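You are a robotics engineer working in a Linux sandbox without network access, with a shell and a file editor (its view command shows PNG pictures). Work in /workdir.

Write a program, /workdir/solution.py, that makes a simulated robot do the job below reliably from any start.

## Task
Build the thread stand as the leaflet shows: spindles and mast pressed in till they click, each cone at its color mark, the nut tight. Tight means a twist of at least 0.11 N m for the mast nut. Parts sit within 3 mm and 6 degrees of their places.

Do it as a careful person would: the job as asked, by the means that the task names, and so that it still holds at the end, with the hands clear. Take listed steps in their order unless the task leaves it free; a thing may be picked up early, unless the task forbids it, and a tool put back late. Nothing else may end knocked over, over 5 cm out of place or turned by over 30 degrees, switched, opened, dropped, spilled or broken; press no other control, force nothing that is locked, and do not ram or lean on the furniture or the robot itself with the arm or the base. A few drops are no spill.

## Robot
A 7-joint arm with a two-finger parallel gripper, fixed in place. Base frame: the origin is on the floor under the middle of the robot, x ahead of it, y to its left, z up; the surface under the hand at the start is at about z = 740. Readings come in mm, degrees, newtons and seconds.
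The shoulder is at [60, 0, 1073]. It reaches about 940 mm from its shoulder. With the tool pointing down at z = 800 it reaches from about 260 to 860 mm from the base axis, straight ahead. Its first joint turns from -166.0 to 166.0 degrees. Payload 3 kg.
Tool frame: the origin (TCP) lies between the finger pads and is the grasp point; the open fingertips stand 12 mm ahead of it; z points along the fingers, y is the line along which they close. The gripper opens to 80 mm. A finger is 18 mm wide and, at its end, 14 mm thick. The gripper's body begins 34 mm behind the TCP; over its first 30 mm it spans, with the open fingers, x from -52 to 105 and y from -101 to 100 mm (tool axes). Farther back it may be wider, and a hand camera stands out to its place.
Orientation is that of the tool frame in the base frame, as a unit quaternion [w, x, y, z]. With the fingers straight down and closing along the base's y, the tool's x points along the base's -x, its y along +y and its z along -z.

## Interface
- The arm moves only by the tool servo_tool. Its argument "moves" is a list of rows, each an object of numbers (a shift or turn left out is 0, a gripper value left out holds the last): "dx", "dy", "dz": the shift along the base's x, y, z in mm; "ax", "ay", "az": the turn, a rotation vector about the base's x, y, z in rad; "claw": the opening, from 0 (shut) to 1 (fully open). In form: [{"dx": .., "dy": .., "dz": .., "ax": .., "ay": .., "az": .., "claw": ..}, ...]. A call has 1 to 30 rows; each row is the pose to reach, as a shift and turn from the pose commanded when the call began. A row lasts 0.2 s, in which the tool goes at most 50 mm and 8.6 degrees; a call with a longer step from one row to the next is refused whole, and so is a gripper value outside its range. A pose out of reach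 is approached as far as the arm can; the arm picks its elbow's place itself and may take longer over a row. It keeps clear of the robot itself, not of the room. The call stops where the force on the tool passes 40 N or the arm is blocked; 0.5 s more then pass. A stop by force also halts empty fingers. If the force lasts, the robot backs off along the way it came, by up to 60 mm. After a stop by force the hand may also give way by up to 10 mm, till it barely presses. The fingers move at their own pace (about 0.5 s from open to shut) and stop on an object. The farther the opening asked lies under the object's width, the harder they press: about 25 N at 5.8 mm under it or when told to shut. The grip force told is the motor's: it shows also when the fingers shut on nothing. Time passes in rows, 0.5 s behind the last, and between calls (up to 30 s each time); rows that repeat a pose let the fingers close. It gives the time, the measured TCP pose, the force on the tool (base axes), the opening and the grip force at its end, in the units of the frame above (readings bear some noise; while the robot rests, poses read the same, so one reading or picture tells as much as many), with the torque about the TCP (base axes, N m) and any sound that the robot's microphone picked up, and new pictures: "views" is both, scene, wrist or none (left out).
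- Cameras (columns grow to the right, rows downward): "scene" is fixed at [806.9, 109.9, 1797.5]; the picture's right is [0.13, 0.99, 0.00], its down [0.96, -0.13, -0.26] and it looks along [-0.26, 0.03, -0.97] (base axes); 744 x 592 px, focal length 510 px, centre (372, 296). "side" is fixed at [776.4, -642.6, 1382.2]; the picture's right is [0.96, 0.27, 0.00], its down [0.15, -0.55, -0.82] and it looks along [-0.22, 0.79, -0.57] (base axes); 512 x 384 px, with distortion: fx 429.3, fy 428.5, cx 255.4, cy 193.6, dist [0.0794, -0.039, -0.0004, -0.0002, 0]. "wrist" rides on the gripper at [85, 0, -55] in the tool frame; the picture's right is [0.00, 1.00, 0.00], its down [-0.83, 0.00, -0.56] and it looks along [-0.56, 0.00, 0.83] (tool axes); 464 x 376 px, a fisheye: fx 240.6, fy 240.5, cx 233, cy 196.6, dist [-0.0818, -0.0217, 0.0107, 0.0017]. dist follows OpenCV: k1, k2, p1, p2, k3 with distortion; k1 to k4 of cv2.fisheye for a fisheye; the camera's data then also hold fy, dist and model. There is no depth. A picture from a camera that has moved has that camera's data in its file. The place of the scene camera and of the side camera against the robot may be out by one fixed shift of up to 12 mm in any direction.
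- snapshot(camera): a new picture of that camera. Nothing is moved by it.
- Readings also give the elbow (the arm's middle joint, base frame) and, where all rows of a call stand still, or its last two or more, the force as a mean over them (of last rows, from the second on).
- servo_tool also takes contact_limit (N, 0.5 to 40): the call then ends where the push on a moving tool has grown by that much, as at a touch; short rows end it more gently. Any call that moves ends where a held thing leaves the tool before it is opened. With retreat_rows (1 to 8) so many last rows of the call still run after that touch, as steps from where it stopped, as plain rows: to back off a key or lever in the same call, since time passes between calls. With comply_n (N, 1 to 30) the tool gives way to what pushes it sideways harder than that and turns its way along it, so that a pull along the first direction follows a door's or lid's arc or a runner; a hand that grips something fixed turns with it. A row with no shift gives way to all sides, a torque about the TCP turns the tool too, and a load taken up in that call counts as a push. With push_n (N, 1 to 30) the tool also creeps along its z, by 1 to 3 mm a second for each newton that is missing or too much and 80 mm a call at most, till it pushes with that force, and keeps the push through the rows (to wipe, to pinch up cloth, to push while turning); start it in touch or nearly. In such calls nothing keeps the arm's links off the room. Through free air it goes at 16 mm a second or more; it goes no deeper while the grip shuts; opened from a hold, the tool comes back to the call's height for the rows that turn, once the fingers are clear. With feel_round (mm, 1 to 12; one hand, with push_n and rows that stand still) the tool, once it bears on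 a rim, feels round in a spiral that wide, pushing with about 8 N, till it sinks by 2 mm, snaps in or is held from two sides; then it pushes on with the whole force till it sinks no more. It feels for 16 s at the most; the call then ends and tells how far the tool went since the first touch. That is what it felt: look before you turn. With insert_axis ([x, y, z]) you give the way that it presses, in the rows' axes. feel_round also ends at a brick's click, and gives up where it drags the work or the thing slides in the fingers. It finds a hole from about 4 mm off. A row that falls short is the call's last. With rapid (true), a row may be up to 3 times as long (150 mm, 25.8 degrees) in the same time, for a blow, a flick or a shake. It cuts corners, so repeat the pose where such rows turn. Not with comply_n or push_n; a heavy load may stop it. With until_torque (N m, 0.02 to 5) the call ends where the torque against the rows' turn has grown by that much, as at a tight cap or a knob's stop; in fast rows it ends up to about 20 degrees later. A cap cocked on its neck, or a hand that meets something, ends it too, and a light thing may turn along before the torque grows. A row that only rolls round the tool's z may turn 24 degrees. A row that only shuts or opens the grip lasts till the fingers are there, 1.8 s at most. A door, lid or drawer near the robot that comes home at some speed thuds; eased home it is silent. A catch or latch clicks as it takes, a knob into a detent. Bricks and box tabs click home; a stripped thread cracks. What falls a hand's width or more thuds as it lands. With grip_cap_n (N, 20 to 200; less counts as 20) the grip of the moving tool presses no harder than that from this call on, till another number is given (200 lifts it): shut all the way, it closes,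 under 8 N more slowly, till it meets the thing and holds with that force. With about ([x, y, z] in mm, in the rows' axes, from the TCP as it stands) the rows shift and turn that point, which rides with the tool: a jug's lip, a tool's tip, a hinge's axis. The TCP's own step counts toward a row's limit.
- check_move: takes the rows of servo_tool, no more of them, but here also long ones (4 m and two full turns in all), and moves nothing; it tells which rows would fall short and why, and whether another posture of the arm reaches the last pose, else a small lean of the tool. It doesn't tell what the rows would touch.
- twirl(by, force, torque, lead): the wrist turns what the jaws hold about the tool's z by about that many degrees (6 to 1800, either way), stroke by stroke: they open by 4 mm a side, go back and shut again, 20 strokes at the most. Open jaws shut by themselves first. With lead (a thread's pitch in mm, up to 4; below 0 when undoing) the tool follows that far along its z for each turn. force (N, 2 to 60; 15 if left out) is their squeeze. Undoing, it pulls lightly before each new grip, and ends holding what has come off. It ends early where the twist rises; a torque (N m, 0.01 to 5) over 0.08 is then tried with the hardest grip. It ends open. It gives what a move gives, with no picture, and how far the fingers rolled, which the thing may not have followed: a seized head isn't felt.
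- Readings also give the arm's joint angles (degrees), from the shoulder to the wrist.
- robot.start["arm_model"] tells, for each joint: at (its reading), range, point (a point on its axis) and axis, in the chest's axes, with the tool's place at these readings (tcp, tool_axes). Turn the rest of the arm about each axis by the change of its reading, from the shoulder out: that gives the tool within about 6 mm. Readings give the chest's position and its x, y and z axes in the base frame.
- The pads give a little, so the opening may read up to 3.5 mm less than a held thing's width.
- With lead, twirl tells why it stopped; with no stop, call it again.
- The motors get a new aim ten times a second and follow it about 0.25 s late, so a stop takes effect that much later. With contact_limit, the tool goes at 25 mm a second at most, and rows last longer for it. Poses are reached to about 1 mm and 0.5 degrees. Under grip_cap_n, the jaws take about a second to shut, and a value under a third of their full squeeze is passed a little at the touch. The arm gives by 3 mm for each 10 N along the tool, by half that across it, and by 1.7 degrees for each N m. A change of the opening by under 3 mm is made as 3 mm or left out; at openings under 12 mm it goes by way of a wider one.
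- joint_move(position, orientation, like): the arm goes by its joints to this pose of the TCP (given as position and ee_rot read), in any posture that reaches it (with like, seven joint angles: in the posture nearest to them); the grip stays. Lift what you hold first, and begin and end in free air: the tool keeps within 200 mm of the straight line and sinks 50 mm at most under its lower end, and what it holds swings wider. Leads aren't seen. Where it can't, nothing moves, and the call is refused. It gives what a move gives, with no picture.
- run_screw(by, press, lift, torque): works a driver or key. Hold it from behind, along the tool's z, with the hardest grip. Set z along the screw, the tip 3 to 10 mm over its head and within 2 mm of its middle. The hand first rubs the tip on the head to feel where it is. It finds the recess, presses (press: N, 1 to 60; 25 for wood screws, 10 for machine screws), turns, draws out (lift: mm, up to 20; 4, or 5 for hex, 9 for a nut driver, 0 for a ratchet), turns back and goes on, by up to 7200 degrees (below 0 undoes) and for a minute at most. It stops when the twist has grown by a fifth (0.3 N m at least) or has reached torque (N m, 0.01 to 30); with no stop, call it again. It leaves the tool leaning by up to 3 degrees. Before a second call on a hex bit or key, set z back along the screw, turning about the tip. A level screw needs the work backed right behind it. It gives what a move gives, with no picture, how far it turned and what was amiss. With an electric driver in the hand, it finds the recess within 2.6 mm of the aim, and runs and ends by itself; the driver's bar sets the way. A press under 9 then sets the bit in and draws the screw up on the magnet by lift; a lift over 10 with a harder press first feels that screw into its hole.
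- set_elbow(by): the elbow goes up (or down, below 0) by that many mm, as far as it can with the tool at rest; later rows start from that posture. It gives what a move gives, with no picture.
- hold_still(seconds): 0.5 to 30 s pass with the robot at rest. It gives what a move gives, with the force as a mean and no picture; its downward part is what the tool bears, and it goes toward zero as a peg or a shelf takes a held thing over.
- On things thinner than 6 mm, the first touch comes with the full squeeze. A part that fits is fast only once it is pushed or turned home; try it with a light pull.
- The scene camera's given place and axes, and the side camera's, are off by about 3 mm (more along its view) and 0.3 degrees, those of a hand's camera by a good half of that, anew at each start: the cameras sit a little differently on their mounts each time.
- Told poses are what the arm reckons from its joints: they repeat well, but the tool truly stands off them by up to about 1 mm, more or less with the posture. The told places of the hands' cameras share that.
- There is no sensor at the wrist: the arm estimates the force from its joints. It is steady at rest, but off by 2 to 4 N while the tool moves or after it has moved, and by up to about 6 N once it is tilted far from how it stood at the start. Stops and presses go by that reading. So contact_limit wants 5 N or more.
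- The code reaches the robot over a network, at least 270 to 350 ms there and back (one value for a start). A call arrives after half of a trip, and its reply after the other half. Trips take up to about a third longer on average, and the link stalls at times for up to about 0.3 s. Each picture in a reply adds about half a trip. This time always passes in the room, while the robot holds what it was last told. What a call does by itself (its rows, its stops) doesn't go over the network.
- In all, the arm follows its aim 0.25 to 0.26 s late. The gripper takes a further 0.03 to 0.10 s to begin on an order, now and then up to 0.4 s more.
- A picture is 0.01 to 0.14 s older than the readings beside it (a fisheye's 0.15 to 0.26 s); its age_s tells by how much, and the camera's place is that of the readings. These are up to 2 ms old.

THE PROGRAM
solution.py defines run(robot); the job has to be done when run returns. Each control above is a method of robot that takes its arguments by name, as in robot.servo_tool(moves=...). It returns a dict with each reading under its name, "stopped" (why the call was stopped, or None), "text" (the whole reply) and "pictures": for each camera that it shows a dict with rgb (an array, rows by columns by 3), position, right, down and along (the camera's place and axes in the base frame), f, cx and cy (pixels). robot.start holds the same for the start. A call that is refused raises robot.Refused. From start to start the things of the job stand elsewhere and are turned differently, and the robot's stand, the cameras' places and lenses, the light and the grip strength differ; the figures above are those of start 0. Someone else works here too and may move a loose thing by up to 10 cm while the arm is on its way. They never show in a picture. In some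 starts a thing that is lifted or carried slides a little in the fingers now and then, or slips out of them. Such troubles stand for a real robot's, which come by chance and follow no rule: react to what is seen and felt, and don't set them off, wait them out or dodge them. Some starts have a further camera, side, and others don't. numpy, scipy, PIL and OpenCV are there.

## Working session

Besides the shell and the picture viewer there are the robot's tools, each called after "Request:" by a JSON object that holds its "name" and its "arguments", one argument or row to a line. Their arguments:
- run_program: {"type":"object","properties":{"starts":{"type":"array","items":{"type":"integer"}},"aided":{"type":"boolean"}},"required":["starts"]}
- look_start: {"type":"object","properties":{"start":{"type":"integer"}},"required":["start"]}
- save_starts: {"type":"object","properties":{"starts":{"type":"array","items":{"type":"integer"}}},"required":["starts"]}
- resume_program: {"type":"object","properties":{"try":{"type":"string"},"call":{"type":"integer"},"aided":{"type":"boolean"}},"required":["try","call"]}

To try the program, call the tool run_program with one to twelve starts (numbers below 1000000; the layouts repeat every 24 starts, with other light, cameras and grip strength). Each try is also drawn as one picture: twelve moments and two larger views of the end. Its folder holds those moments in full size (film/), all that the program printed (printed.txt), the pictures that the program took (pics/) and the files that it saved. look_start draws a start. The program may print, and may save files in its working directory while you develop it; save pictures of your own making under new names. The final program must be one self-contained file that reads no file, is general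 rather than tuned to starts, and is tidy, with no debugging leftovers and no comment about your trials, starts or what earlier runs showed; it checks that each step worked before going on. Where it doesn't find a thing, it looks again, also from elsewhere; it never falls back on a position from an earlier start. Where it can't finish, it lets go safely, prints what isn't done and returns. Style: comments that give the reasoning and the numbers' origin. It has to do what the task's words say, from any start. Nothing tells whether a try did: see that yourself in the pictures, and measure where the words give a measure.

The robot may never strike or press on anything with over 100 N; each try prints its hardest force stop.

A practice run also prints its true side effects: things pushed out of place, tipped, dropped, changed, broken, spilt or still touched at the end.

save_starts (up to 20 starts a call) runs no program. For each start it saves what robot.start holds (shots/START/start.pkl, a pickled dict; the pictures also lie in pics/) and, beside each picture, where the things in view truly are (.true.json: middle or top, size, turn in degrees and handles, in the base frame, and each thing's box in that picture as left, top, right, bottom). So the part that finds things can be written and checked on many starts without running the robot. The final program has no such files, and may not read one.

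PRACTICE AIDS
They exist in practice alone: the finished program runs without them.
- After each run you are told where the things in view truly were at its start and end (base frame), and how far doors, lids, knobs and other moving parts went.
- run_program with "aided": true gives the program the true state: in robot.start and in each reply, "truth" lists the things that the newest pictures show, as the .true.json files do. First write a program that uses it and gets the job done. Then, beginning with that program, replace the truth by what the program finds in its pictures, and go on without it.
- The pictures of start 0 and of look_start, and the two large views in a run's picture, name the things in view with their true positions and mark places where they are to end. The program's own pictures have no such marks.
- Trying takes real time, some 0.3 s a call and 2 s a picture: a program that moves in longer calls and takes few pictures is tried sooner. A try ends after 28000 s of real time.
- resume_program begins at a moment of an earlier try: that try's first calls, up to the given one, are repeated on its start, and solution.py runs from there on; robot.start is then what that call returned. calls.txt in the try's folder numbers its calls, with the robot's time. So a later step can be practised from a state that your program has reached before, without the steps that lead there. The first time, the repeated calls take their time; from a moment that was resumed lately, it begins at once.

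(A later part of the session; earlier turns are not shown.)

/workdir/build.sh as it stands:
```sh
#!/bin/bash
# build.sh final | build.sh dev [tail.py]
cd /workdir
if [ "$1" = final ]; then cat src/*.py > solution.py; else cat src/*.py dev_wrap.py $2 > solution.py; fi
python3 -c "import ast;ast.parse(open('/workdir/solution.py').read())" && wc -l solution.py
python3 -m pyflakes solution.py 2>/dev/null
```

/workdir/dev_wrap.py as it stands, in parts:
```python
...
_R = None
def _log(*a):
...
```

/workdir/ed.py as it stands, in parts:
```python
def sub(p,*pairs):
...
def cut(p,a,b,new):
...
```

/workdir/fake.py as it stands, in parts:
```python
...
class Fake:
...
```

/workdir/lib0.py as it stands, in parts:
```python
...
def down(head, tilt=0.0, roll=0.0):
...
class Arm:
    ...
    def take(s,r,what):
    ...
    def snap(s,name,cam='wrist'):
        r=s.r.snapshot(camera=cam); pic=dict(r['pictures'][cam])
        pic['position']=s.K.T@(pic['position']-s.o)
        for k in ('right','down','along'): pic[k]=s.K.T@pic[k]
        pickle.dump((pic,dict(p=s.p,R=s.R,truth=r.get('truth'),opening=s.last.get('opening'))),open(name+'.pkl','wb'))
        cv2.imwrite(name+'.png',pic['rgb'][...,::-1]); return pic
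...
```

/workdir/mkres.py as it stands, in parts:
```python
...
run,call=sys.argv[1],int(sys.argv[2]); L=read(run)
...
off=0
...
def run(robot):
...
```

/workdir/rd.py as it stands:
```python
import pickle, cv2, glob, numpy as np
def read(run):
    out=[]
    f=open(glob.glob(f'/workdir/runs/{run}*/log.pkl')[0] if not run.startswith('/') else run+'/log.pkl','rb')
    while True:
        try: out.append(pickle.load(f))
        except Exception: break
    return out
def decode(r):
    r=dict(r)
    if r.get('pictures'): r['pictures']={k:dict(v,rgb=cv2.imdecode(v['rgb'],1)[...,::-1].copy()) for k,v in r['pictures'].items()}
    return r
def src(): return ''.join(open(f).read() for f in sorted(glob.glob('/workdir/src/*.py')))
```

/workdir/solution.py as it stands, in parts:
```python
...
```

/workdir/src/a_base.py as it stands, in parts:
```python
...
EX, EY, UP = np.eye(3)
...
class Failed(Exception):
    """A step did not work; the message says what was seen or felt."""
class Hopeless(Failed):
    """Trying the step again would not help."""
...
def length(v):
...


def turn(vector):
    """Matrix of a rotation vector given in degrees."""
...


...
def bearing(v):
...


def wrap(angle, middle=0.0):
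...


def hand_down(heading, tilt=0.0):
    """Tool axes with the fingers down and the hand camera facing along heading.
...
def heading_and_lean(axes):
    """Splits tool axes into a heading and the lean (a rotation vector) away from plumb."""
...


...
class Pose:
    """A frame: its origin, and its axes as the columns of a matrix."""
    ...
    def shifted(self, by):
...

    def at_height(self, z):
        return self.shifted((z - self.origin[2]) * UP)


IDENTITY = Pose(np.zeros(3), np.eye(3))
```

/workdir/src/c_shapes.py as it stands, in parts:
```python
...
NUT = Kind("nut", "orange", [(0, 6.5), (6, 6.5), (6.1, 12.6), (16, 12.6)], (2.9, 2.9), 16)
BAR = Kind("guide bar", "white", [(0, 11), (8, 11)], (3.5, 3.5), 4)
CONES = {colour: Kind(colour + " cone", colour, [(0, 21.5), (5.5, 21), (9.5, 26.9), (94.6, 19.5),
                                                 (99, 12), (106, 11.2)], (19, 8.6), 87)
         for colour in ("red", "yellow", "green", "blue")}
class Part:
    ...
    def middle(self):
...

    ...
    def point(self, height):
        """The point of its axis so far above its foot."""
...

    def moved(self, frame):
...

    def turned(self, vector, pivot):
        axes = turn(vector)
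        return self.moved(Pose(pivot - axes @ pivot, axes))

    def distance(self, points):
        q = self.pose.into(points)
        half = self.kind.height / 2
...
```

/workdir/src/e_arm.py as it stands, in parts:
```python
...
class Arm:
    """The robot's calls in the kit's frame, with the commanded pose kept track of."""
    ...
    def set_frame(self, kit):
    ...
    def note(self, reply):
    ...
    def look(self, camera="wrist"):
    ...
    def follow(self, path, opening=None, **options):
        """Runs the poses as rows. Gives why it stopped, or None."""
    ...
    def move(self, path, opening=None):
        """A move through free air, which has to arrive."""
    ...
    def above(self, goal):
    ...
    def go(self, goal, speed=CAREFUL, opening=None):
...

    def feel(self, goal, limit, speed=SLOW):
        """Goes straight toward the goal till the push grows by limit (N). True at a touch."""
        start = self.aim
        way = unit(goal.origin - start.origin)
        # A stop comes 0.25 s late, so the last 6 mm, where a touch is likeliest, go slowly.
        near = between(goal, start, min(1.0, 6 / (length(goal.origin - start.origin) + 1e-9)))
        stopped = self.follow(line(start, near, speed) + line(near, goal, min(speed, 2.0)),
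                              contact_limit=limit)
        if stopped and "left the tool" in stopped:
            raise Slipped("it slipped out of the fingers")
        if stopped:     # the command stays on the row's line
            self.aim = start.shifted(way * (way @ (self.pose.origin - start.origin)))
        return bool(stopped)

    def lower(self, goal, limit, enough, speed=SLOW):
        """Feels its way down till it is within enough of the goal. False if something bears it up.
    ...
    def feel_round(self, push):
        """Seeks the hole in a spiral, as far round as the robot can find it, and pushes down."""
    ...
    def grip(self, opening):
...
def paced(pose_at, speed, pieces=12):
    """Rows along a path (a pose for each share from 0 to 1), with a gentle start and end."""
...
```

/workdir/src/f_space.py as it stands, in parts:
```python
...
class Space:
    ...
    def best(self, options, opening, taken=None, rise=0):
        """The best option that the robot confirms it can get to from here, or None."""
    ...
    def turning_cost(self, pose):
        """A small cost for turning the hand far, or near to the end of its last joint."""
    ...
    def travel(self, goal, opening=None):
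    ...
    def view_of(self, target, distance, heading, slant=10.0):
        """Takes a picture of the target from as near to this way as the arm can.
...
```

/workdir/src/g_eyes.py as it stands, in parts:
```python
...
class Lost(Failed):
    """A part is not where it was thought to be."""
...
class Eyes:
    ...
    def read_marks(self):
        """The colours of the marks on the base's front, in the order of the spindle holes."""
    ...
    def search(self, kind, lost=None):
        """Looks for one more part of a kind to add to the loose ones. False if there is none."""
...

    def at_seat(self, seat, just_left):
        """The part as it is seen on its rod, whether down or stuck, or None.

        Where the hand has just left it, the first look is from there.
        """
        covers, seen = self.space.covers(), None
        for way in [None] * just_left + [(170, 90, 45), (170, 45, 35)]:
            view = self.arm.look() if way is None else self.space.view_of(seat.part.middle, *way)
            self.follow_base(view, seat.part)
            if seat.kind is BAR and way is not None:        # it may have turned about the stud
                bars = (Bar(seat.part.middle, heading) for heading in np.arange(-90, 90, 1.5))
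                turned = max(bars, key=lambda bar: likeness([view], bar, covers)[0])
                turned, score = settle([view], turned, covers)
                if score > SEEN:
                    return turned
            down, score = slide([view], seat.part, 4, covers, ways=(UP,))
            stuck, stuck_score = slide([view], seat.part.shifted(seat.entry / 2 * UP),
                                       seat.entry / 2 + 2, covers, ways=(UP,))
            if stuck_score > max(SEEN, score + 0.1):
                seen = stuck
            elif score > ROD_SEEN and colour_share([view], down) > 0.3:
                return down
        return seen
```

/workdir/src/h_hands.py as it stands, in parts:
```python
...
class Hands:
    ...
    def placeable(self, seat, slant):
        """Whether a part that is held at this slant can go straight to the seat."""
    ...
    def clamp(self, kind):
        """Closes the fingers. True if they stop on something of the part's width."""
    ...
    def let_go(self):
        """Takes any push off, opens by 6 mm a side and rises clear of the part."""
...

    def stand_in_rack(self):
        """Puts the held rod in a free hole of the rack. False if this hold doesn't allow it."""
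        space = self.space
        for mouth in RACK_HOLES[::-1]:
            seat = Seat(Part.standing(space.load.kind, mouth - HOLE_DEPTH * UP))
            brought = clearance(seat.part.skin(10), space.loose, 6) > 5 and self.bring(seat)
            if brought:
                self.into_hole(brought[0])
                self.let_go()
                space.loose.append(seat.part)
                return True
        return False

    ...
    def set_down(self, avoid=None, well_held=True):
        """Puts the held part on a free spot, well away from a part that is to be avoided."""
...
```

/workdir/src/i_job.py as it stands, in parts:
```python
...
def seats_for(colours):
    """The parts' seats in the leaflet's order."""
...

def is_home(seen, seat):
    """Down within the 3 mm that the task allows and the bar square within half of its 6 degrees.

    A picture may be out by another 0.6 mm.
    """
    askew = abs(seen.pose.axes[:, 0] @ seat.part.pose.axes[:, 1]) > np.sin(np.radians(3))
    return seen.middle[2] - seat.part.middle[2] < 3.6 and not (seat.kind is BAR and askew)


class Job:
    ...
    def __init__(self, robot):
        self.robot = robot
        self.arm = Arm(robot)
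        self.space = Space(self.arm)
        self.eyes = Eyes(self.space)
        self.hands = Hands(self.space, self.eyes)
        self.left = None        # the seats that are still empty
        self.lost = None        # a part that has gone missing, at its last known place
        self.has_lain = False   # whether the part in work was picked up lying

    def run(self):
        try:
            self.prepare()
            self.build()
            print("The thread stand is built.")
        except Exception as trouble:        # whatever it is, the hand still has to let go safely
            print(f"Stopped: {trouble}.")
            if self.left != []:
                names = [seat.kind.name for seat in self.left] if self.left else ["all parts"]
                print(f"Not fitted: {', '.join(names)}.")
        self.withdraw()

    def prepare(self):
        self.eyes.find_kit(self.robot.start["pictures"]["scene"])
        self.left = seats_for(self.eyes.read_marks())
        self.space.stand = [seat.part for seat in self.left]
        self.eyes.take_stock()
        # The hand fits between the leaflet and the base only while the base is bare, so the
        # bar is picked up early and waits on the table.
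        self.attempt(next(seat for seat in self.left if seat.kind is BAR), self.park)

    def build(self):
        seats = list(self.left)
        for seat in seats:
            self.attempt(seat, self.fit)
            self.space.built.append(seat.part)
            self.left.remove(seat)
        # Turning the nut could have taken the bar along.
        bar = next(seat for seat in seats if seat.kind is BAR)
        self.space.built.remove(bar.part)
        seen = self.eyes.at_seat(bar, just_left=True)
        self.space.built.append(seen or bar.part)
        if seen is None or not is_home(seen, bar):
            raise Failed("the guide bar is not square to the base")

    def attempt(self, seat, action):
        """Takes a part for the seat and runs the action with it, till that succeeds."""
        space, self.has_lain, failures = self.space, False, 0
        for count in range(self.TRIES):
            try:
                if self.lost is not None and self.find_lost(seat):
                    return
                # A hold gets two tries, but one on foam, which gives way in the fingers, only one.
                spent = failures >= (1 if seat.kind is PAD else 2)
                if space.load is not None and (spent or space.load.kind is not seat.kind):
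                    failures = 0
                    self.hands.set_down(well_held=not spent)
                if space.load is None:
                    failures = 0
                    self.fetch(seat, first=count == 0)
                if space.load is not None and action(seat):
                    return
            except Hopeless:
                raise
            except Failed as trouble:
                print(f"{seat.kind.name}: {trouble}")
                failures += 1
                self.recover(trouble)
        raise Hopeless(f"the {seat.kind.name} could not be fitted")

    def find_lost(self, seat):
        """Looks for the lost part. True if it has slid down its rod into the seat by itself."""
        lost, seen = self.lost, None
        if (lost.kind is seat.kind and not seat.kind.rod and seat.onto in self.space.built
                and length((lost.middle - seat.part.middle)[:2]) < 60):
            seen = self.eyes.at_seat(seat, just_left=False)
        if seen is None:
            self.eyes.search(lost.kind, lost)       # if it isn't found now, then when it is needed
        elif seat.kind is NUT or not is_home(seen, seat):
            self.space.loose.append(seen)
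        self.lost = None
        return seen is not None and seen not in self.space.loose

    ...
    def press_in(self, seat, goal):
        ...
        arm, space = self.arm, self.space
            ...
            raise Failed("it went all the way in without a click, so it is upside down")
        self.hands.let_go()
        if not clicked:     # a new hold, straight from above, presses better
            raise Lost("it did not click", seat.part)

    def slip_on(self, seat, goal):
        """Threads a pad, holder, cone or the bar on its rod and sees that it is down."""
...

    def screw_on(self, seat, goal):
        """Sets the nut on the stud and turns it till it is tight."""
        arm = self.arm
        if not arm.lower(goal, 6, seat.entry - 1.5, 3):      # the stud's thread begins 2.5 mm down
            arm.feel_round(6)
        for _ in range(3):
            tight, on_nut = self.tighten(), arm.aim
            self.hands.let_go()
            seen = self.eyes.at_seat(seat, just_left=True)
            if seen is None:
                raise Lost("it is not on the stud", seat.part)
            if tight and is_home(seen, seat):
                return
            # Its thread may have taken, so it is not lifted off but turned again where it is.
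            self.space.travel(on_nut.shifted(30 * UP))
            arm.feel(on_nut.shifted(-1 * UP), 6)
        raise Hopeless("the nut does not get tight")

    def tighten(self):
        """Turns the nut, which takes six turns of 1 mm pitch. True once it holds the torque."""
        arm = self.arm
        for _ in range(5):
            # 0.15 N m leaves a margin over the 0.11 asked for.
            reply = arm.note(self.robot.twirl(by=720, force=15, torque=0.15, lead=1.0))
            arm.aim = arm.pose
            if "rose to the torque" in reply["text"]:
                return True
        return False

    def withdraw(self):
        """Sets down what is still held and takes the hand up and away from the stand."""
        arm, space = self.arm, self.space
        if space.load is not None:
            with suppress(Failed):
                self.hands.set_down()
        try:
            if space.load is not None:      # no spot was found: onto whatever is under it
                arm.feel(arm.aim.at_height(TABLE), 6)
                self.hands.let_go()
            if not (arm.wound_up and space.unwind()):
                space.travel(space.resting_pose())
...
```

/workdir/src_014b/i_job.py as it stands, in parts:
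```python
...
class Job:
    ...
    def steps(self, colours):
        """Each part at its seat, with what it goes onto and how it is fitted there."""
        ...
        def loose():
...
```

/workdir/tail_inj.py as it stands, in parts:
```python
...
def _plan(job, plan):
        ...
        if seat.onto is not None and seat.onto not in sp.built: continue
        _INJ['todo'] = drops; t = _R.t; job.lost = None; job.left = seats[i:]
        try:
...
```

View /workdir/runs/027_start157/film.png

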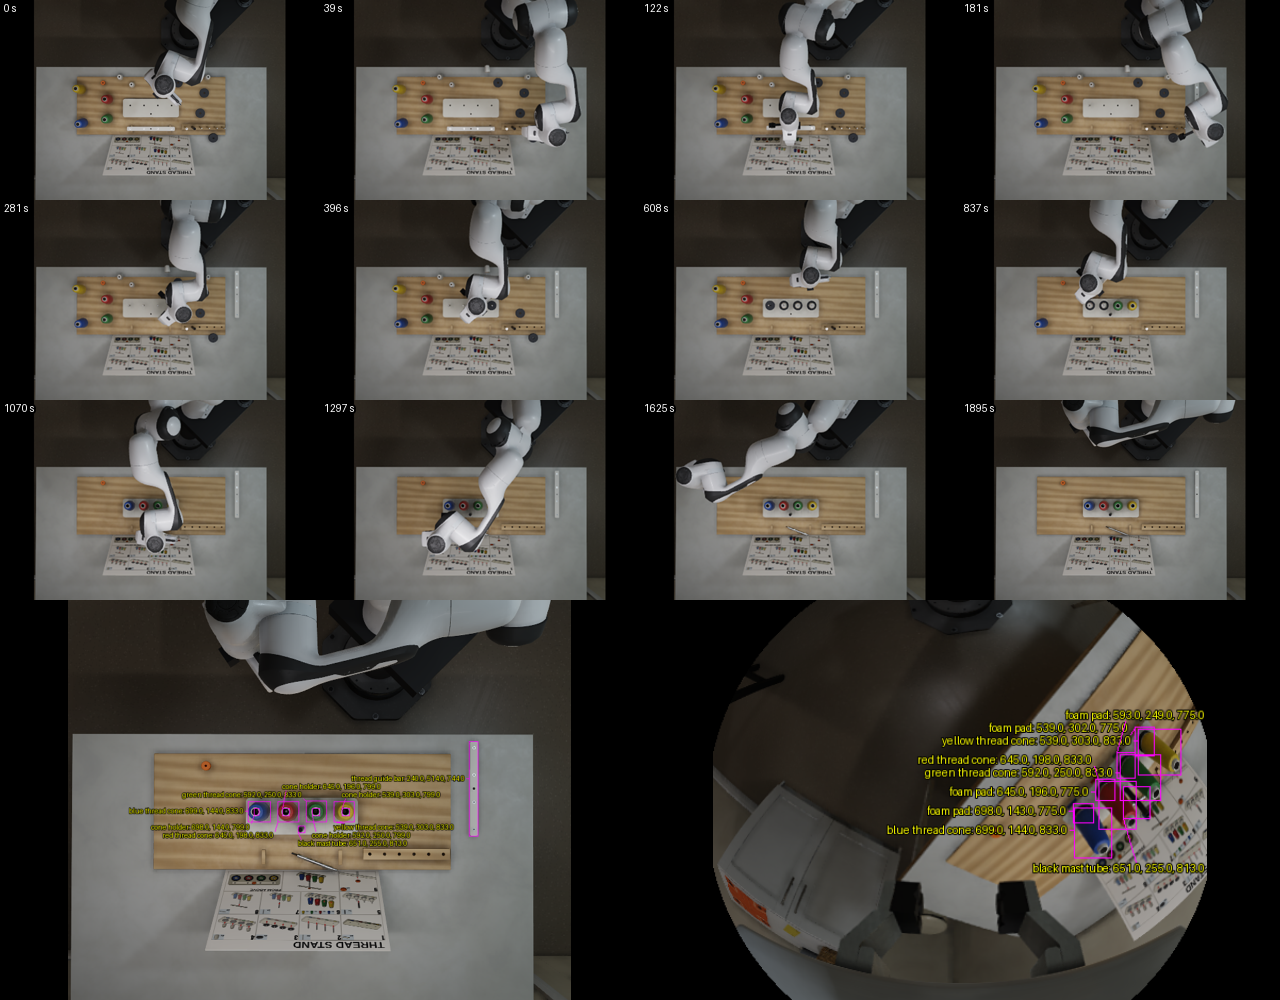

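```bash
cd /workdir && ./build.sh final; cat mkres.py; cat tail_x.py; cat sl.sh; cat t2.py | head -60
```

```text
2639 solution.py
"""mkres.py run call [nleft] -> tail_res.py: the state after that call, for resume_program (append own tail defining after(job))."""
import sys,pickle,base64
from rd import *
run,call=sys.argv[1],int(sys.argv[2]); L=read(run)
st={k:v for k,v in L[0][2].items() if k in('arm_model','chest position','chest axes')}
off=0
if L[0][0]=='start' and 'offset' in L[0][1]: off=L[0][1]['offset']
S=[k for n,k,r in L if n=='state' and k['n']==call]
if S: S=S[0]
else:
    S=dict([k for n,k,r in L if n=='tag' and k['n']<=call][-1],nleft=int(sys.argv[3]),load=None,last_place=None,aim=None,old=True)
def plain(x):
    if isinstance(x,np.ndarray): return x.tolist()
    if isinstance(x,dict): return {k:plain(v) for k,v in x.items()}
    if isinstance(x,(list,tuple)): return [plain(v) for v in x]
    if isinstance(x,np.generic): return x.item()
    return x
open('tail_res.py','w').write(f'''
_S, _ST, _CALL = {plain(S)!r}, {plain(st)!r}, {call}
_K = {{k.name: k for k in (SPINDLE, LOWER_MAST, UPPER_MAST, PAD, HOLDER, NUT, BAR, *CONES.values())}}
def _thing(t):
    p = Bar(t[1]) if t[0] == 'guide bar' else Part(_K[t[0]], t[1]); p.pose = Pose(t[1], t[2]); return p
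def after(job):
    job.prepare = lambda: None; job.run()
def run(robot):
    robot.start = dict(_ST, **robot.start)
    robot = _Rec(robot); robot.n = _CALL; job = Job(robot); a = job.arm
    a.set_frame(Pose(*_S['kit'])); a.mount, a.white = np.array(_S['mount']), np.array(_S['white'])
    if _S['aim']: a.aim = Pose(*_S['aim'])
    steps = seats_for(('yellow', 'green', 'red', 'blue')); done = len(steps) - _S['nleft']
    job.space.stand = [s.part for s in steps]
    job.left, job.space.built = steps[done:], [s.part for s in steps[:done]]
    if _S.get('old'): _S['things'] = [t for t in _S['things'] if not inside(BASE_AREA, np.array(t[1]))]
    job.space.loose = [_thing(t) for t in _S['things']]; job.space.load = _S['load'] and _thing(_S['load']); job.hands.width = _S.get('width', 0)
    job.lost = _S.get('lost') and _thing(_S['lost'])
    if job.space.load: job.space.load.squash = _S.get('squash') or 1.0
    robot.job = job
    try: after(job)
    except Exception:
        _log(_tb.format_exc()); print(_tb.format_exc()[-700:])
    print('calls', robot.n, 'time', round(robot.t), 'real', round(_tm.time() - robot.t0))
''')

def after(job):
    seat=job.left[0]
    job.attempt(seat, job.fit); job.space.built.append(seat.part); job.left.remove(seat)
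    # a rod that is laid down from an upright hold, for each kind
    for kind in (SPINDLE, UPPER_MAST):
        part=[p for p in job.space.loose if p.kind is kind][0]
        job.hands.take(part,None); job.hands.set_down(well_held=False)
        if kind is SPINDLE:
            seat=job.left[0]; job.space.loose.sort(key=lambda p:p.tilt>30)
            old=job.fetch; job.fetch=lambda s,first:old(s,False)
            job.attempt(seat, job.fit); job.space.built.append(seat.part); job.left.remove(seat)
    seat=[s for s in job.left if s.kind is UPPER_MAST][0]; low=[s for s in job.left if s.kind is LOWER_MAST][0]
    job.attempt(low, job.fit); job.space.built.append(low.part)
    job.attempt(seat, job.fit)
#!/bin/bash
# sl.sh run from-pattern nlines : compact log
grep -v "^ *$" runs/$1/log.txt | grep -v "stops so far.*\]$" | grep -v "bring FAILED\|fit FAILED\|take FAILED\|look_again [a-z]" | awk -v p="$2" '$0~p{f=1} f' | head -${3:-40} | sed -e 's/  */ /g; s/servo_tool //; s/contact_limit/lim/; s/true-est/te/; s/foam //g; s/cone holder/holder/g; s/\[ /[/g; s/ t[0-9]*\]/]/' | cut -c1-${4:-150}
# dry run of planning with the fake robot and pictures replaced by a perfect eye
from ds import *
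from fake import Fake
import time,sys
s=int(sys.argv[1]); V=load(s); L=read(f'009_start{s}'); k=[k for n,k,r in L if n=='tag'][0]
f=Fake(0); f.start=decode(L[0][2]); f.p=np.array(f.start['position'],float); f.R=Rotation.from_quat(np.roll(f.start['ee_rot'],-1))
j=Job(f); j.arm.set_frame(Pose(*k['kit']).at_height(0)); sp=j.space
T={(t['name'],tuple(t['centre'])):t for v in V if v.name in('survey','marks') for t in v.truth}
for t in T.values():
    kd=kind_of(t['name'])
    if kd and kd is not SPINDLE:
        tl=np.radians(t['tilt']); sp.loose.append(Part(kd,t['at'],np.cos(tl)*UP+np.sin(tl)*(EY if t['at'][1]>0 else -EY)))
sp.loose+=[Part.standing(SPINDLE,[x,-10,749]) for x in (-385,-345,-305,-265)]+[Part.standing(LOWER_MAST,[-225,-10,751]),Part.standing(UPPER_MAST,[-185,-10,751]),Bar([0,0,765.]),Part.standing(NUT,[300,-260,749])]
E=j.eyes; E.look_at=lambda p,h:(sp.view_of(p.point(p.kind.grip),130,h,5) and p,[]); E.look_again=lambda p,v:p; E.check_load=lambda:(0,0); E.follow_base=lambda *a:None; E.at_seat=lambda t,just_left:t.part
f.twirl=lambda **k:dict(f.rep(),text='rose to the torque')
old=f.servo_tool
def servo(moves,**k):
    r=old(moves,**k); r['finger_force']=25; r['text']='heard: snap'
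    if moves[0].get('claw')==0: f.op=r['opening']=j.hands.width-1
    return r
f.servo_tool=servo
def hl(p): h,l=heading_and_lean(p.axes); return f'h{h:.0f} l{length(l):.0f}'
ot=Hands.take
def take(s,p,seat): ot(s,p,seat); print('took',p.kind.name,p.middle,round(p.tilt),hl(s.arm.pose),'sl',round(slant_of(sp.load,np.eye(3))),end=' | ')
Hands.take=take
ob=Hands.bring
def bring(s,*a): r=ob(s,*a); print(r and (hl(r[0]),r[1]),f't{f.t:.0f} cpu{time.process_time():.0f}'); return r
Hands.bring=bring
osd=Hands.set_down
def sd(s,avoid=None): osd(s,avoid); r=sp.loose[-1]; print('set',r.middle,round(r.tilt),hl(s.arm.pose)); return r
Hands.set_down=sd
j.left=seats_for(('yellow','green','red','blue'))
sp.stand=[t.part for t in j.left]
#GO
j.attempt(j.left[-2],j.park); j.build(); j.withdraw()
```

```bash
cd /workdir && cat > /tmp/p.py <<'EOF'
import glob,re,collections
tot=collections.Counter(); gap=collections.defaultdict(list)
for f in sorted(glob.glob('runs/0[12]*/log.txt')):
    if int(f[5:8])<14: continue
    pend=False
    for l in open(f):
        if 'DROP' in l or 'left the tool' in l: pend=True
        m=re.search(r'SEARCH ([a-z ]+) \[\s*(\S+)\s+(\S+)\s+(\S+?)\s*\] T(\S+)',l)
        if m and pend:
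            pend=False; k=m[1].split()[-1] if 'cone' in m[1] else m[1]; x,y,z=map(float,m.groups()[1:4]); tot[k]+=1
            if abs(x)<225 and y>-100: gap[k].append(f'{f[5:8]}/{f[14:-8]}({x:.0f},{y:.0f},{z:.0f} T{m[5]})')
for k in tot: print(k,tot[k],len(gap[k]),*gap[k])
EOF
python3 - < /tmp/p.py; awk '$2>880 && $2<1075' runs/027_start157/calls.txt | grep -v check_move | cut -c1-110 | tr '\n' ';' | sed 's/servo_tool/S/g; s/snapshot/P/g; s/ s / /g'
```

```text
foam pad 6 1 020/120(147,-98,775 T3.2/144)
lower mast 1 1 020/120(-223,-97,764 T99.2/-89)
spindle 5 0
guide bar 2 0
cone 5 0
nut 1 0
518 885.2 S;519 885.7 P;520 887.8 S;521 892.1 S;522 893.5 S;523 895.0 S;524 896.9 S;525 897.2 P;529 905.5 S;530 905.8 P;533 910.0 S;534 910.4 P;537 913.4 S;538 916.9 S;539 918.9 S;540 920.6 S;542 926.3 S;543 926.7 P;544 928.7 S;545 933.0 S;546 934.7 S;547 936.6 S;548 937.1 P;552 943.7 S;553 944.1 P;556 947.6 S;557 948.0 P;560 950.8 S;561 954.2 S;562 955.7 S;563 957.8 S;565 960.9 S;566 962.2 S;567 963.7 S;568 965.4 S;570 969.6 S;571 970.0 P;573 973.8 S;574 974.2 P;576 979.0 S;577 979.6 P;579 1008.3 S;580 1008.8 P;582 1016.5 S;583 1016.9 P;585 1040.2 S;586 1040.5 P;588 1047.7 S;589 1048.0 P;591 1073.5 S;592 1073.9 P;
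```

```bash
cd /workdir && cp -r src src_027 && cat > /tmp/p.py <<'EOF'
from ed import sub,cut
sub('src/a_base.py',
('''    def at_height(self, z):
''','''    def turned(self, vector, pivot):
        axes = turn(vector)
        return Pose(pivot - axes @ pivot, axes) @ self

    def at_height(self, z):
'''))
sub('src/c_shapes.py',
('''        axes = turn(vector)
        return self.moved(Pose(pivot - axes @ pivot, axes))
''','''        return self.moved(IDENTITY.turned(vector, pivot))
'''))
sub('src/e_arm.py',
('''    def feel(self, goal, limit, speed=SLOW):
''','''    def circle(self, pivot, angle, speed=CAREFUL):
        """Turns the hand about an upright axis, counterclockwise as seen from above."""
        start = self.aim
        self.move(paced(lambda share: start.turned(share * angle * UP, pivot), speed))

    def feel(self, goal, limit, speed=SLOW):
'''))
sub('src/g_eyes.py',
('''    def at_seat(self, seat, just_left):
        """The part as it is seen on its rod, whether down or stuck, or None.

        Where the hand has just left it, the first look is from there.
        """
        covers, seen = self.space.covers(), None
        for way in [None] * just_left + [(170, 90, 45), (170, 45, 35)]:
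            view = self.arm.look() if way is None else self.space.view_of(seat.part.middle, *way)
''','''    def at_seat(self, seat, from_here=True):
        """The part as it is seen on its rod, whether down or stuck, or None.

        If a look from where the hand is doesn't show it down, two from the front follow.
        """
        covers, seen, space = self.space.covers(seat.part), None, copy(self.space)
        space.built = [*space.built, seat.part]
        for way in [None] * from_here + [(170, 90, 45), (170, 45, 35)]:
            view = self.arm.look() if way is None else space.view_of(seat.part.middle, *way)
'''))
sub('src/i_job.py',
('''def is_home(seen, seat):
''','''def askew(seen, seat):
    """By how much the bar is turned from its seat; its ends are alike."""
    return wrap(2 * bearing(seen.pose.axes[:, 0] @ seat.part.pose.axes)) / 2


def is_home(seen, seat):
'''),
('''    askew = abs(seen.pose.axes[:, 0] @ seat.part.pose.axes[:, 1]) > np.sin(np.radians(3))
    return seen.middle[2] - seat.part.middle[2] < 3.6 and not (seat.kind is BAR and askew)
''','''    return (seen.middle[2] - seat.part.middle[2] < 3.6
            and (seat.kind is not BAR or abs(askew(seen, seat)) < 3))
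'''),
('''        self.left = None        # the seats that are still empty
''','''        self.seats = []
'''),
('''        self.has_lain = False   # whether the part in work was picked up lying
''','''        self.has_lain = False   # whether the part in work was picked up lying
        self.on_nut = None      # the hand's pose when it last let go of the nut

    @property
    def left(self):
        """The seats that are still empty."""
        return [seat for seat in self.seats if seat.part not in self.space.built]

    def seat_of(self, kind):
        return next(seat for seat in self.seats if seat.kind is kind)
'''),
('''            if self.left != []:
                names = [seat.kind.name for seat in self.left] if self.left else ["all parts"]
                print(f"Not fitted: {', '.join(names)}.")
''','''            names = [seat.kind.name for seat in self.left] if self.seats else ["all parts"]
            if names:
                print(f"Not fitted: {', '.join(names)}.")
'''),
('''        self.left = seats_for(self.eyes.read_marks())
        self.space.stand = [seat.part for seat in self.left]
''','''        self.seats = seats_for(self.eyes.read_marks())
        self.space.stand = [seat.part for seat in self.seats]
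'''),
('self.attempt(next(seat for seat in self.left if seat.kind is BAR), self.park)','self.attempt(self.seat_of(BAR), self.park)'),
('at_seat(seat, just_left=False)','at_seat(seat, from_here=False)'),
('''        self.hands.let_go()
        seen = self.eyes.at_seat(seat, just_left=True)
        if seen is None:
            raise Lost("it is not on its rod", seat.part)
''','''        self.hands.let_go()
        seen = self.eyes.at_seat(seat)
        if seen is None:
            raise Lost("it is not on its rod", seat.part)
'''))
cut('src/i_job.py','    def build(self):','    def attempt(self','''    def build(self):
        """Fills the seats, then looks the stand over and mends what has come undone meanwhile."""
        for _ in range(3):
            for seat in self.left:
                self.attempt(seat, self.fit)
                self.space.built.append(seat.part)
            self.square_bar()
            self.check_spindles()
            if not self.left:
                return
        raise Failed("parts keep coming off the stand")

    def check_spindles(self):
        """Empties the seats on the spindles that have lost their parts, and looks for those."""
        for cone in map(self.seat_of, CONES.values()):
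            # What is under a part that is in its place can't have come off.
            for seat in [seat for seat in self.seats[::-1] if seat.onto is cone.onto]:
                if self.eyes.at_seat(seat) is not None:
                    break
                print(f"{seat.kind.name}: it has come off its spindle")
                self.space.built.remove(seat.part)
        for seat in self.left[::-1]:
            self.eyes.search(seat.kind, seat.part)
        self.hands.placeable.cache_clear()      # there is less room now than the first time

''')
cut('src/i_job.py','    def screw_on(self','    def withdraw(self','''    def screw_on(self, seat, goal):
        """Sets the nut on the stud, whose thread begins 2.5 mm down, and tightens it."""
        if not self.arm.lower(goal, 6, seat.entry - 1.5, 3):
            self.arm.feel_round(6)
        self.tighten(seat)

    def tighten(self, seat):
        """Turns the nut between the fingers till it holds the torque, and sees that it is down."""
        for again in range(3):
            if again:       # its thread may have taken, so it is not lifted off
                self.return_to_nut()
            tight, self.on_nut = self.run_down(seat), self.arm.aim
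            self.hands.let_go()
            seen = self.eyes.at_seat(seat)
            if seen is None:
                raise Lost("the nut is not on the stud", seat.part)
            if tight and is_home(seen, seat):
                return
        raise Hopeless("the nut does not get tight")

    def run_down(self, seat):
        """Turns the nut, which takes six turns of 1 mm pitch. True once it holds the torque."""
        arm, start, lowest = self.arm, self.arm.aim, seat.part.point(NUT.grip)[2]
        for turns in range(0, 10, 2):
            if turns:       # twirl drifts by a millimetre, and the bar is just under the fingertips
                plumb = Pose(start.origin, hand_down(heading_and_lean(arm.aim.axes)[0]))
                arm.go(plumb.at_height(max(start.origin[2] - turns, lowest)))
            # A stroke is half a turn. If the last joint hasn't that much left, twirl may swing
            # the elbow instead and lose its height, so the open hand is wound back first.
            back = arm.angles[6] - (np.degrees(arm.joints.high[6]) - 225)
            if back > 35:
                arm.grip(NUT.width + 12)
                arm.circle(arm.aim.origin, back, Arm.FAST)
            # 0.15 N m leaves a margin over the 0.11 asked for.
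            reply = arm.note(self.robot.twirl(by=720, force=15, torque=0.15, lead=1.0))
            arm.aim = arm.pose
            if "rose to the torque" in reply["text"]:
                return True
        return False

    def return_to_nut(self):
        self.hands.width = NUT.width
        self.space.travel(self.on_nut.shifted(30 * UP), NUT.width + 12)
        self.arm.feel(self.on_nut, 6)

    def square_bar(self):
        """Sees that the bar is square to the base; if not, eases the nut and turns it back."""
        arm, bar, nut = self.arm, self.seat_of(BAR), self.seat_of(NUT)
        for tries_left in (2, 1, 0):
            seen = self.eyes.at_seat(bar)
            if seen is not None and is_home(seen, bar):
                return
            if seen is None or not tries_left:
                raise Failed("the guide bar is not square to the base")
            print(f"guide bar: it has turned by {askew(seen, bar):.0f} degrees")
            self.return_to_nut()
            self.hands.clamp(NUT)
            arm.circle(arm.aim.origin, 70)
            self.hands.let_go()
            seen = self.eyes.at_seat(bar) or seen       # the nut may have taken it along
            self.hands.swing_bar(bar.part, askew(seen, bar))
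            self.return_to_nut()
            self.tighten(nut)

''')
sub('src/h_hands.py',
('''    def stand_in_rack(self):
''','''    def swing_bar(self, square, angle):
        """Brings a bar that is turned about its stud by an angle back to its square pose.

        The fingers lead it with 1 mm of play a side, as a firm grip would pull on the mast.
        """
        arm, space, stud = self.arm, copy(self.space), square.middle
        bar = square.turned(angle * UP, stud)
        space.built = [bar if part is square else part for part in space.built]
        holds = [Pose([x, 0, 2], hand_down(heading)) for x in (-75, 75) for heading in (0, 180)]
        option = space.best([(space.turning_cost(bar.pose @ hold)
                              + space.turning_cost(square.pose @ hold), bar.pose @ hold)
                             for hold in holds], BAR.width + 24, bar)
        if option is None:
            raise Failed("the hand can't get at the guide bar")
        space.travel(option[1].shifted(30 * UP), BAR.width + 24)
        self.width = BAR.width + 2
        if not arm.feel(option[1], 6):
            arm.grip(self.width)
            arm.circle(stud, -angle, 5)
        self.let_go()

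    def stand_in_rack(self):
'''))
sub('mkres.py',("job.left, job.space.built = steps[done:], [s.part for s in steps[:done]]","job.seats, job.space.built = steps, [s.part for s in steps[:done]]"))
sub('tail_inj.py',("; job.left = seats[i:]",""))
EOF
python3 - < /tmp/p.py; ./build.sh final; awk 'length>100 {print FILENAME":"FNR": "length": "$0}' src/*.py; grep -n "just_left" src/*.py; cat fake.py; python3 - <<'EOF'
from rd import *
L=read('025_start144'); print(L[0][2]['arm_model']['range'])
EOF
grep -n "BUILT\|TOOK" runs/025_start146/log.txt | tail -8 | cut -c1-100; grep -h " kit " runs/025_start1*/log.txt runs/023_start13[235]/log.txt runs/020_start129/log.txt | cut -c1-160
```

```text
2729 solution.py
"""A stand-in robot without physics or pictures, to catch plain errors before a real run."""
from rd import *
from scipy.spatial.transform import Rotation
class Fake:
    class Refused(Exception): pass
    def __init__(s,n):
        s.start=pickle.load(open(f'shots/{n}/start.pkl','rb')); s.p=np.array(s.start['position'],float); s.R=Rotation.from_quat(np.roll(s.start['ee_rot'],-1)); s.t=0; s.op=80
    def rep(s,**k): return dict(position=s.p.tolist(),ee_rot=np.roll(s.R.as_quat(),1).tolist(),opening=s.op,finger_force=0,stopped=None,text='',time=s.t,**{'joint angles':[]},**k)
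    def servo_tool(s,moves,**k):
        assert 1<=len(moves)<=30
        lp,lR=np.zeros(3),Rotation.identity()
        for m in moves:
            d=np.array([m.get(a,0) for a in ('dx','dy','dz')]); R=Rotation.from_rotvec([m.get(a,0) for a in ('ax','ay','az')])
            assert np.linalg.norm(d-lp)<=50,np.linalg.norm(d-lp); assert np.degrees((R*lR.inv()).magnitude())<=8.6,np.degrees((R*lR.inv()).magnitude())
            lp,lR=d,R; s.op=m.get('claw',s.op/80)*80
        s.p=s.p+lp; s.R=lR*s.R; s.t+=.2*len(moves)+.9; return s.rep()
    def check_move(s,moves): s.t+=.35; return dict(text='every row is in reach')
    def set_elbow(s,by): return s.rep()
    def snapshot(s,camera): s.t+=.5; return dict(pictures={camera:s.start['pictures'][camera]})
[[-164.0, 164.0], [-99.0, 99.0], [-164.0, 164.0], [6.0, 174.0], [-164.0, 164.0], [-33.0, 179.0], [-209.0, 119.0]]
196:[502 t806] TOOK blue cone head 120 lean 10 slant 10 op 41.5 39.9 load [-0.1 -0.   0.2]
201:[510 t821] BUILT blue cone 
206:[525 t841] TOOK upper mast head 165 lean 0 slant 0 op 11.9 39.9 load [ 0.  -0.   0.1]
211:[534 t857] BUILT upper mast 
216:[549 t876] TOOK guide bar head 90 lean 0 slant 0 op 20.7 40.0 load [-0.6  0.   8.9]
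221:[557 t892] BUILT guide bar 
226:[572 t910] TOOK nut head 135 lean 0 slant 0 op 24.1 40.0 load [0.  0.  0.1]
234:[583 t1073] BUILT nut 
[18 t26] kit [672.9 277.6   0. ] -44.9 [-0.73, 0.46, 1.41, 0.0, -0.19, -0.11] shoulder [-237.7 -629.5 1072.8]
[18 t25] kit [673.6 276.9   0. ] -45.0 [0.21, -0.59, 2.01, 0.18, 0.09, -0.21] shoulder [-238.1 -629.9 1073. ]
[18 t26] kit [673.  206.9   0. ] -45.1 [-0.47, 0.79, 0.47, -0.1, 0.07, 0.05] shoulder [-286.6 -580.1 1073. ]
[18 t26] kit [673.6 276.7   0. ] -45.1 [-0.39, -1.56, -0.33, -0.22, 0.1, 0.08] shoulder [-237.4 -629.9 1073. ]
[18 t27] kit [380.  572.3   0. ] 0.1 [-2.1, 0.53, -1.99, 0.13, 0.14, 0.02] shoulder [-321.2 -571.7 1072.9]
[19 t32] kit [602.1 418.5   0. ] -45.0 [-2.29, 1.49, 3.32, -0.08, -0.19, -0.03] shoulder [ -87.6 -679.2 1072.9]
[18 t26] kit [673.3 277.2   0. ] -45.0 [0.02, 0.69, -0.78, -0.08, 0.05, 0.01] shoulder [-237.8 -629.6 1073.1]
[18 t25] kit [708.4 312.5   0. ] -45.0 [0.16, -0.64, 0.6, -0.09, 0.11, -0.06] shoulder [-237.5 -679.3 1073.1]
[18 t26] kit [673.4 207.2   0. ] -44.9 [-1.5, 0.7, 0.24, -0.16, 0.08, 0.02] shoulder [-288.3 -579.8 1073.2]
[18 t26] kit [279.3 772.1   0. ] 0.1 [-0.06, 1.85, 5.22, -0.18, 0.22, -0.02] shoulder [-220.1 -771.8 1072.8]
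[18 t26] kit [379.9 622.    0. ] 0.0 [-0.89, 2.39, 1.49, -0.17, 0.12, -0.17] shoulder [-320.3 -621.8 1073.1]
[19 t31] kit [602.4 418.9   0. ] -45.0 [1.6, 0.93, -1.54, -0.25, 0.17, -0.21] shoulder [ -87.  -679.9 1073. ]
[18 t27] kit [329.6 621.4   0. ] -0.1 [0.24, 3.33, -0.29, -0.14, -0.02, -0.15] shoulder [-268.7 -621.7 1073.1]
[18 t28] kit [709.  312.4   0. ] -45.0 [0.87, 0.55, -0.32, 0.07, 0.19, 0.22] shoulder [-237.5 -680.  1073. ]
[18 t26] kit [ 571.7 -280.     0. ] -90.1 [1.65, -0.87, 1.03, -0.21, 0.14, 0.2] shoulder [-278.9 -512.5 1073.2]
[18 t26] kit [637.  241.7   0. ] -44.9 [-0.44, 1.7, -2.78, -0.2, 0.13, 0.15] shoulder [-237.7 -578.4 1073.2]
```

```bash
cd /workdir && sed -i "s/'joint angles':\[\]/'joint angles':[0,10,0,110,0,60,0]/" fake.py && cat > off.py <<'EOF'
"""An offline job on the fake robot: job(run, built count)."""
from rd import *
exec(src())
from fake import Fake
import time
np.set_printoptions(precision=1,suppress=True,linewidth=200)
def job(run,n):
    L=read(run); k=[k for m,k,r in L if m=='tag'][10]
    f=Fake(0); f.start=decode(L[0][2]); f.p=np.array(f.start['position'],float); f.R=Rotation.from_quat(np.roll(f.start['ee_rot'],-1))
    j=Job(f); j.arm.set_frame(Pose(*k['kit'])); j.seats=seats_for(('yellow','green','red','blue'))
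    j.space.stand=[s.part for s in j.seats]; j.space.built=j.space.stand[:n]; return j
def hl(p): h,l=heading_and_lean(p.axes); return f'h{h:.0f} l{length(l):.0f}'
EOF
cat > /tmp/p.py <<'EOF'
from off import *
j=job('025_start152',20); sp=j.space
for i in range(4):
    st=[j.seats[13+i],j.seats[8+i],j.seats[4+i]]
    for n,seat in enumerate(st,1):
        sp.built=[p for p in sp.stand if p not in [s.part for s in st[:n]]]
        print(i,seat.kind.name,[s for s in range(-50,51,10) if j.hands.placeable(seat,s)])
EOF
OMP_NUM_THREADS=1 python3 - < /tmp/p.py
python3 mkres.py 025_start152 $(grep "TOOK nut" runs/025_start152/log.txt | tail -1 | sed 's/\[\([0-9]*\).*/\1/'); grep "TOOK nut" runs/025_start152/log.txt
cat > tail_x.py <<'EOF'

def after(job):
    sp = job.space
    job.build(); _log('FIRST BUILD DONE')
    bar, nut = job.seat_of(BAR), job.seat_of(NUT)
    for angle in (65, -7):
        job.return_to_nut(); job.hands.clamp(NUT); job.arm.circle(job.arm.aim.origin, 70); job.hands.let_go()
        turned = bar.part.turned(angle * UP, bar.part.middle)
        i = sp.built.index(bar.part); sp.built[i] = turned
        job.hands.swing_bar(turned, -angle); sp.built[i] = bar.part
        job.return_to_nut(); job.tighten(nut); _log('SPOILT', angle, [t.get('turn_deg', t) for t in _R.truth if 'bar' in t['name']])
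        job.square_bar(); _log('SQUARED', [t.get('turn_deg', t) for t in _R.truth if 'bar' in t['name']])
    cone = job.seat_of(CONES['red']); sp.built.remove(cone.part); p = copy(cone.part); sp.loose.append(p)
    job.hands.take(p, None); job.arm.go(job.arm.aim.shifted(55 * UP), 10); job.hands.set_down(); sp.loose.clear(); sp.built.append(cone.part)
    job.prepare = lambda: None; job.run()
EOF
./build.sh dev "tail_res.py tail_x.py"
```

```text
0 yellow cone [-50, -40, -30, 10, 20, 30]
0 cone holder [-20, -10, 10, 20]
0 foam pad [-20, -10, 10, 20]
1 green cone [10, 20, 30]
1 cone holder [10, 20]
1 foam pad []
2 red cone [10, 20, 30, 40, 50]
2 cone holder [10, 20]
2 foam pad []
3 blue cone [-50, -40, -30, 10, 20, 30, 40, 50]
3 cone holder [-20, -10, 10, 20]
3 foam pad [-20, -10, 10, 20]
[555 t862] TOOK nut head 135 lean 0 slant 0 op 23.8 31.5 load [ 0.6  0.  -0.1]
2865 solution.py
```

Request:
{"name": "resume_program", "arguments": {
  "try": "025_start152",
  "call": 555,
  "aided": true
}}

```text
start 152: the program ran to its end; ended at 1331 s after 148 calls; force stops 1, the hardest at 42 N; side effects: ts guide is still touched; picture: runs/033_start152/film.png
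truly, at the start (base frame, mm): foam pad middle [233.0, 590.0, 753.0], turned -69.0 degrees; cone holder middle [285.0, 356.0, 768.0], turned -155.0 degrees; yellow thread cone middle [769.0, 111.0, 802.0], turned -136.0 degrees; foam pad middle [310.0, 508.0, 753.0], turned -16.0 degrees; cone holder middle [171.0, 502.0, 768.0], turned 30.0 degrees; green thread cone middle [730.0, 214.0, 802.0], turned -45.0 degrees; foam pad middle [183.0, 410.0, 750.0], turned -14.0 degrees; cone holder middle [404.0, 274.0, 768.0], turned -50.0 degrees; red thread cone middle [655.0, 139.0, 802.0], turned -45.0 degrees; foam pad middle [237.0, 477.0, 753.0], turned 46.0 degrees; cone holder middle [550.0, 106.0, 768.0], turned 146.0 degrees; blue thread cone middle [856.0, 185.0, 802.0], turned -174.0 degrees; thread guide bar middle [602.0, 419.0, 765.0], turned -45.0 degrees; spindle middle [323.0, 684.0, 794.0], turned -45.0 degrees; spindle middle [351.0, 655.0, 794.0], turned -45.0 degrees; spindle middle [380.0, 627.0, 794.0], turned -45.0 degrees
truly, at the end (base frame, mm): foam pad middle [433.0, 408.0, 775.0], turned -91.0 degrees; cone holder middle [486.0, 356.0, 799.0], turned -113.0 degrees; yellow thread cone middle [433.0, 409.0, 833.0], turned -106.0 degrees; foam pad middle [486.0, 356.0, 775.0], turned 17.0 degrees; cone holder middle [433.0, 408.0, 799.0], turned 15.0 degrees; green thread cone middle [486.0, 356.0, 833.0], turned -15.0 degrees; foam pad middle [592.0, 250.0, 775.0], turned -74.0 degrees; cone holder middle [539.0, 303.0, 799.0], turned -51.0 degrees; red thread cone middle [539.0, 303.0, 833.0], turned -30.0 degrees; foam pad middle [539.0, 303.0, 775.0], turned 22.0 degrees; cone holder middle [592.0, 250.0, 799.0], turned 131.0 degrees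; blue thread cone middle [593.0, 251.0, 833.0], turned -143.0 degrees; thread guide bar middle [545.0, 361.0, 975.0], turned -46.0 degrees; spindle middle [539.0, 302.0, 800.0], turned -88.0 degrees; spindle middle [486.0, 355.0, 800.0], turned -73.0 degrees; spindle middle [592.0, 249.0, 800.0], turned -88.0 degrees
guide bar: it has turned by 64 degrees
guide bar: it has turned by -6 degrees
(job)
         ~~~~~^^^^^
  File "solution.py", line 2864, in after
    job.hands.take(p, None); job.arm.go(job.arm.aim.shifted(55 * UP), 10); job.hands.set_down(); sp.loose.clear(); sp.built.append(cone.part)
    ~~~~~~~~~~~~~~^^^^^^^^^
  File "solution.py", line 2784, in new
    try: r = old(self, *a, **k)
             ~~~^^^^^^^^^^^^^^^
  File "solution.py", line 2143, in take
    space.travel(hover, opening)
    ~~~~~~~~~~~~^^^^^^^^^^^^^^^^
  File "solution.py", line 1629, in travel
    self.arm.move(path, opening)
    ~~~~~~~~~~~~~^^^^^^^^^^^^^^^
  File "solution.py", line 1291, in move
    raise Failed("the arm fell short of its pose")
<run_path>.Failed: the arm fell short of its pose

calls 703 time 1331 real 1097
```

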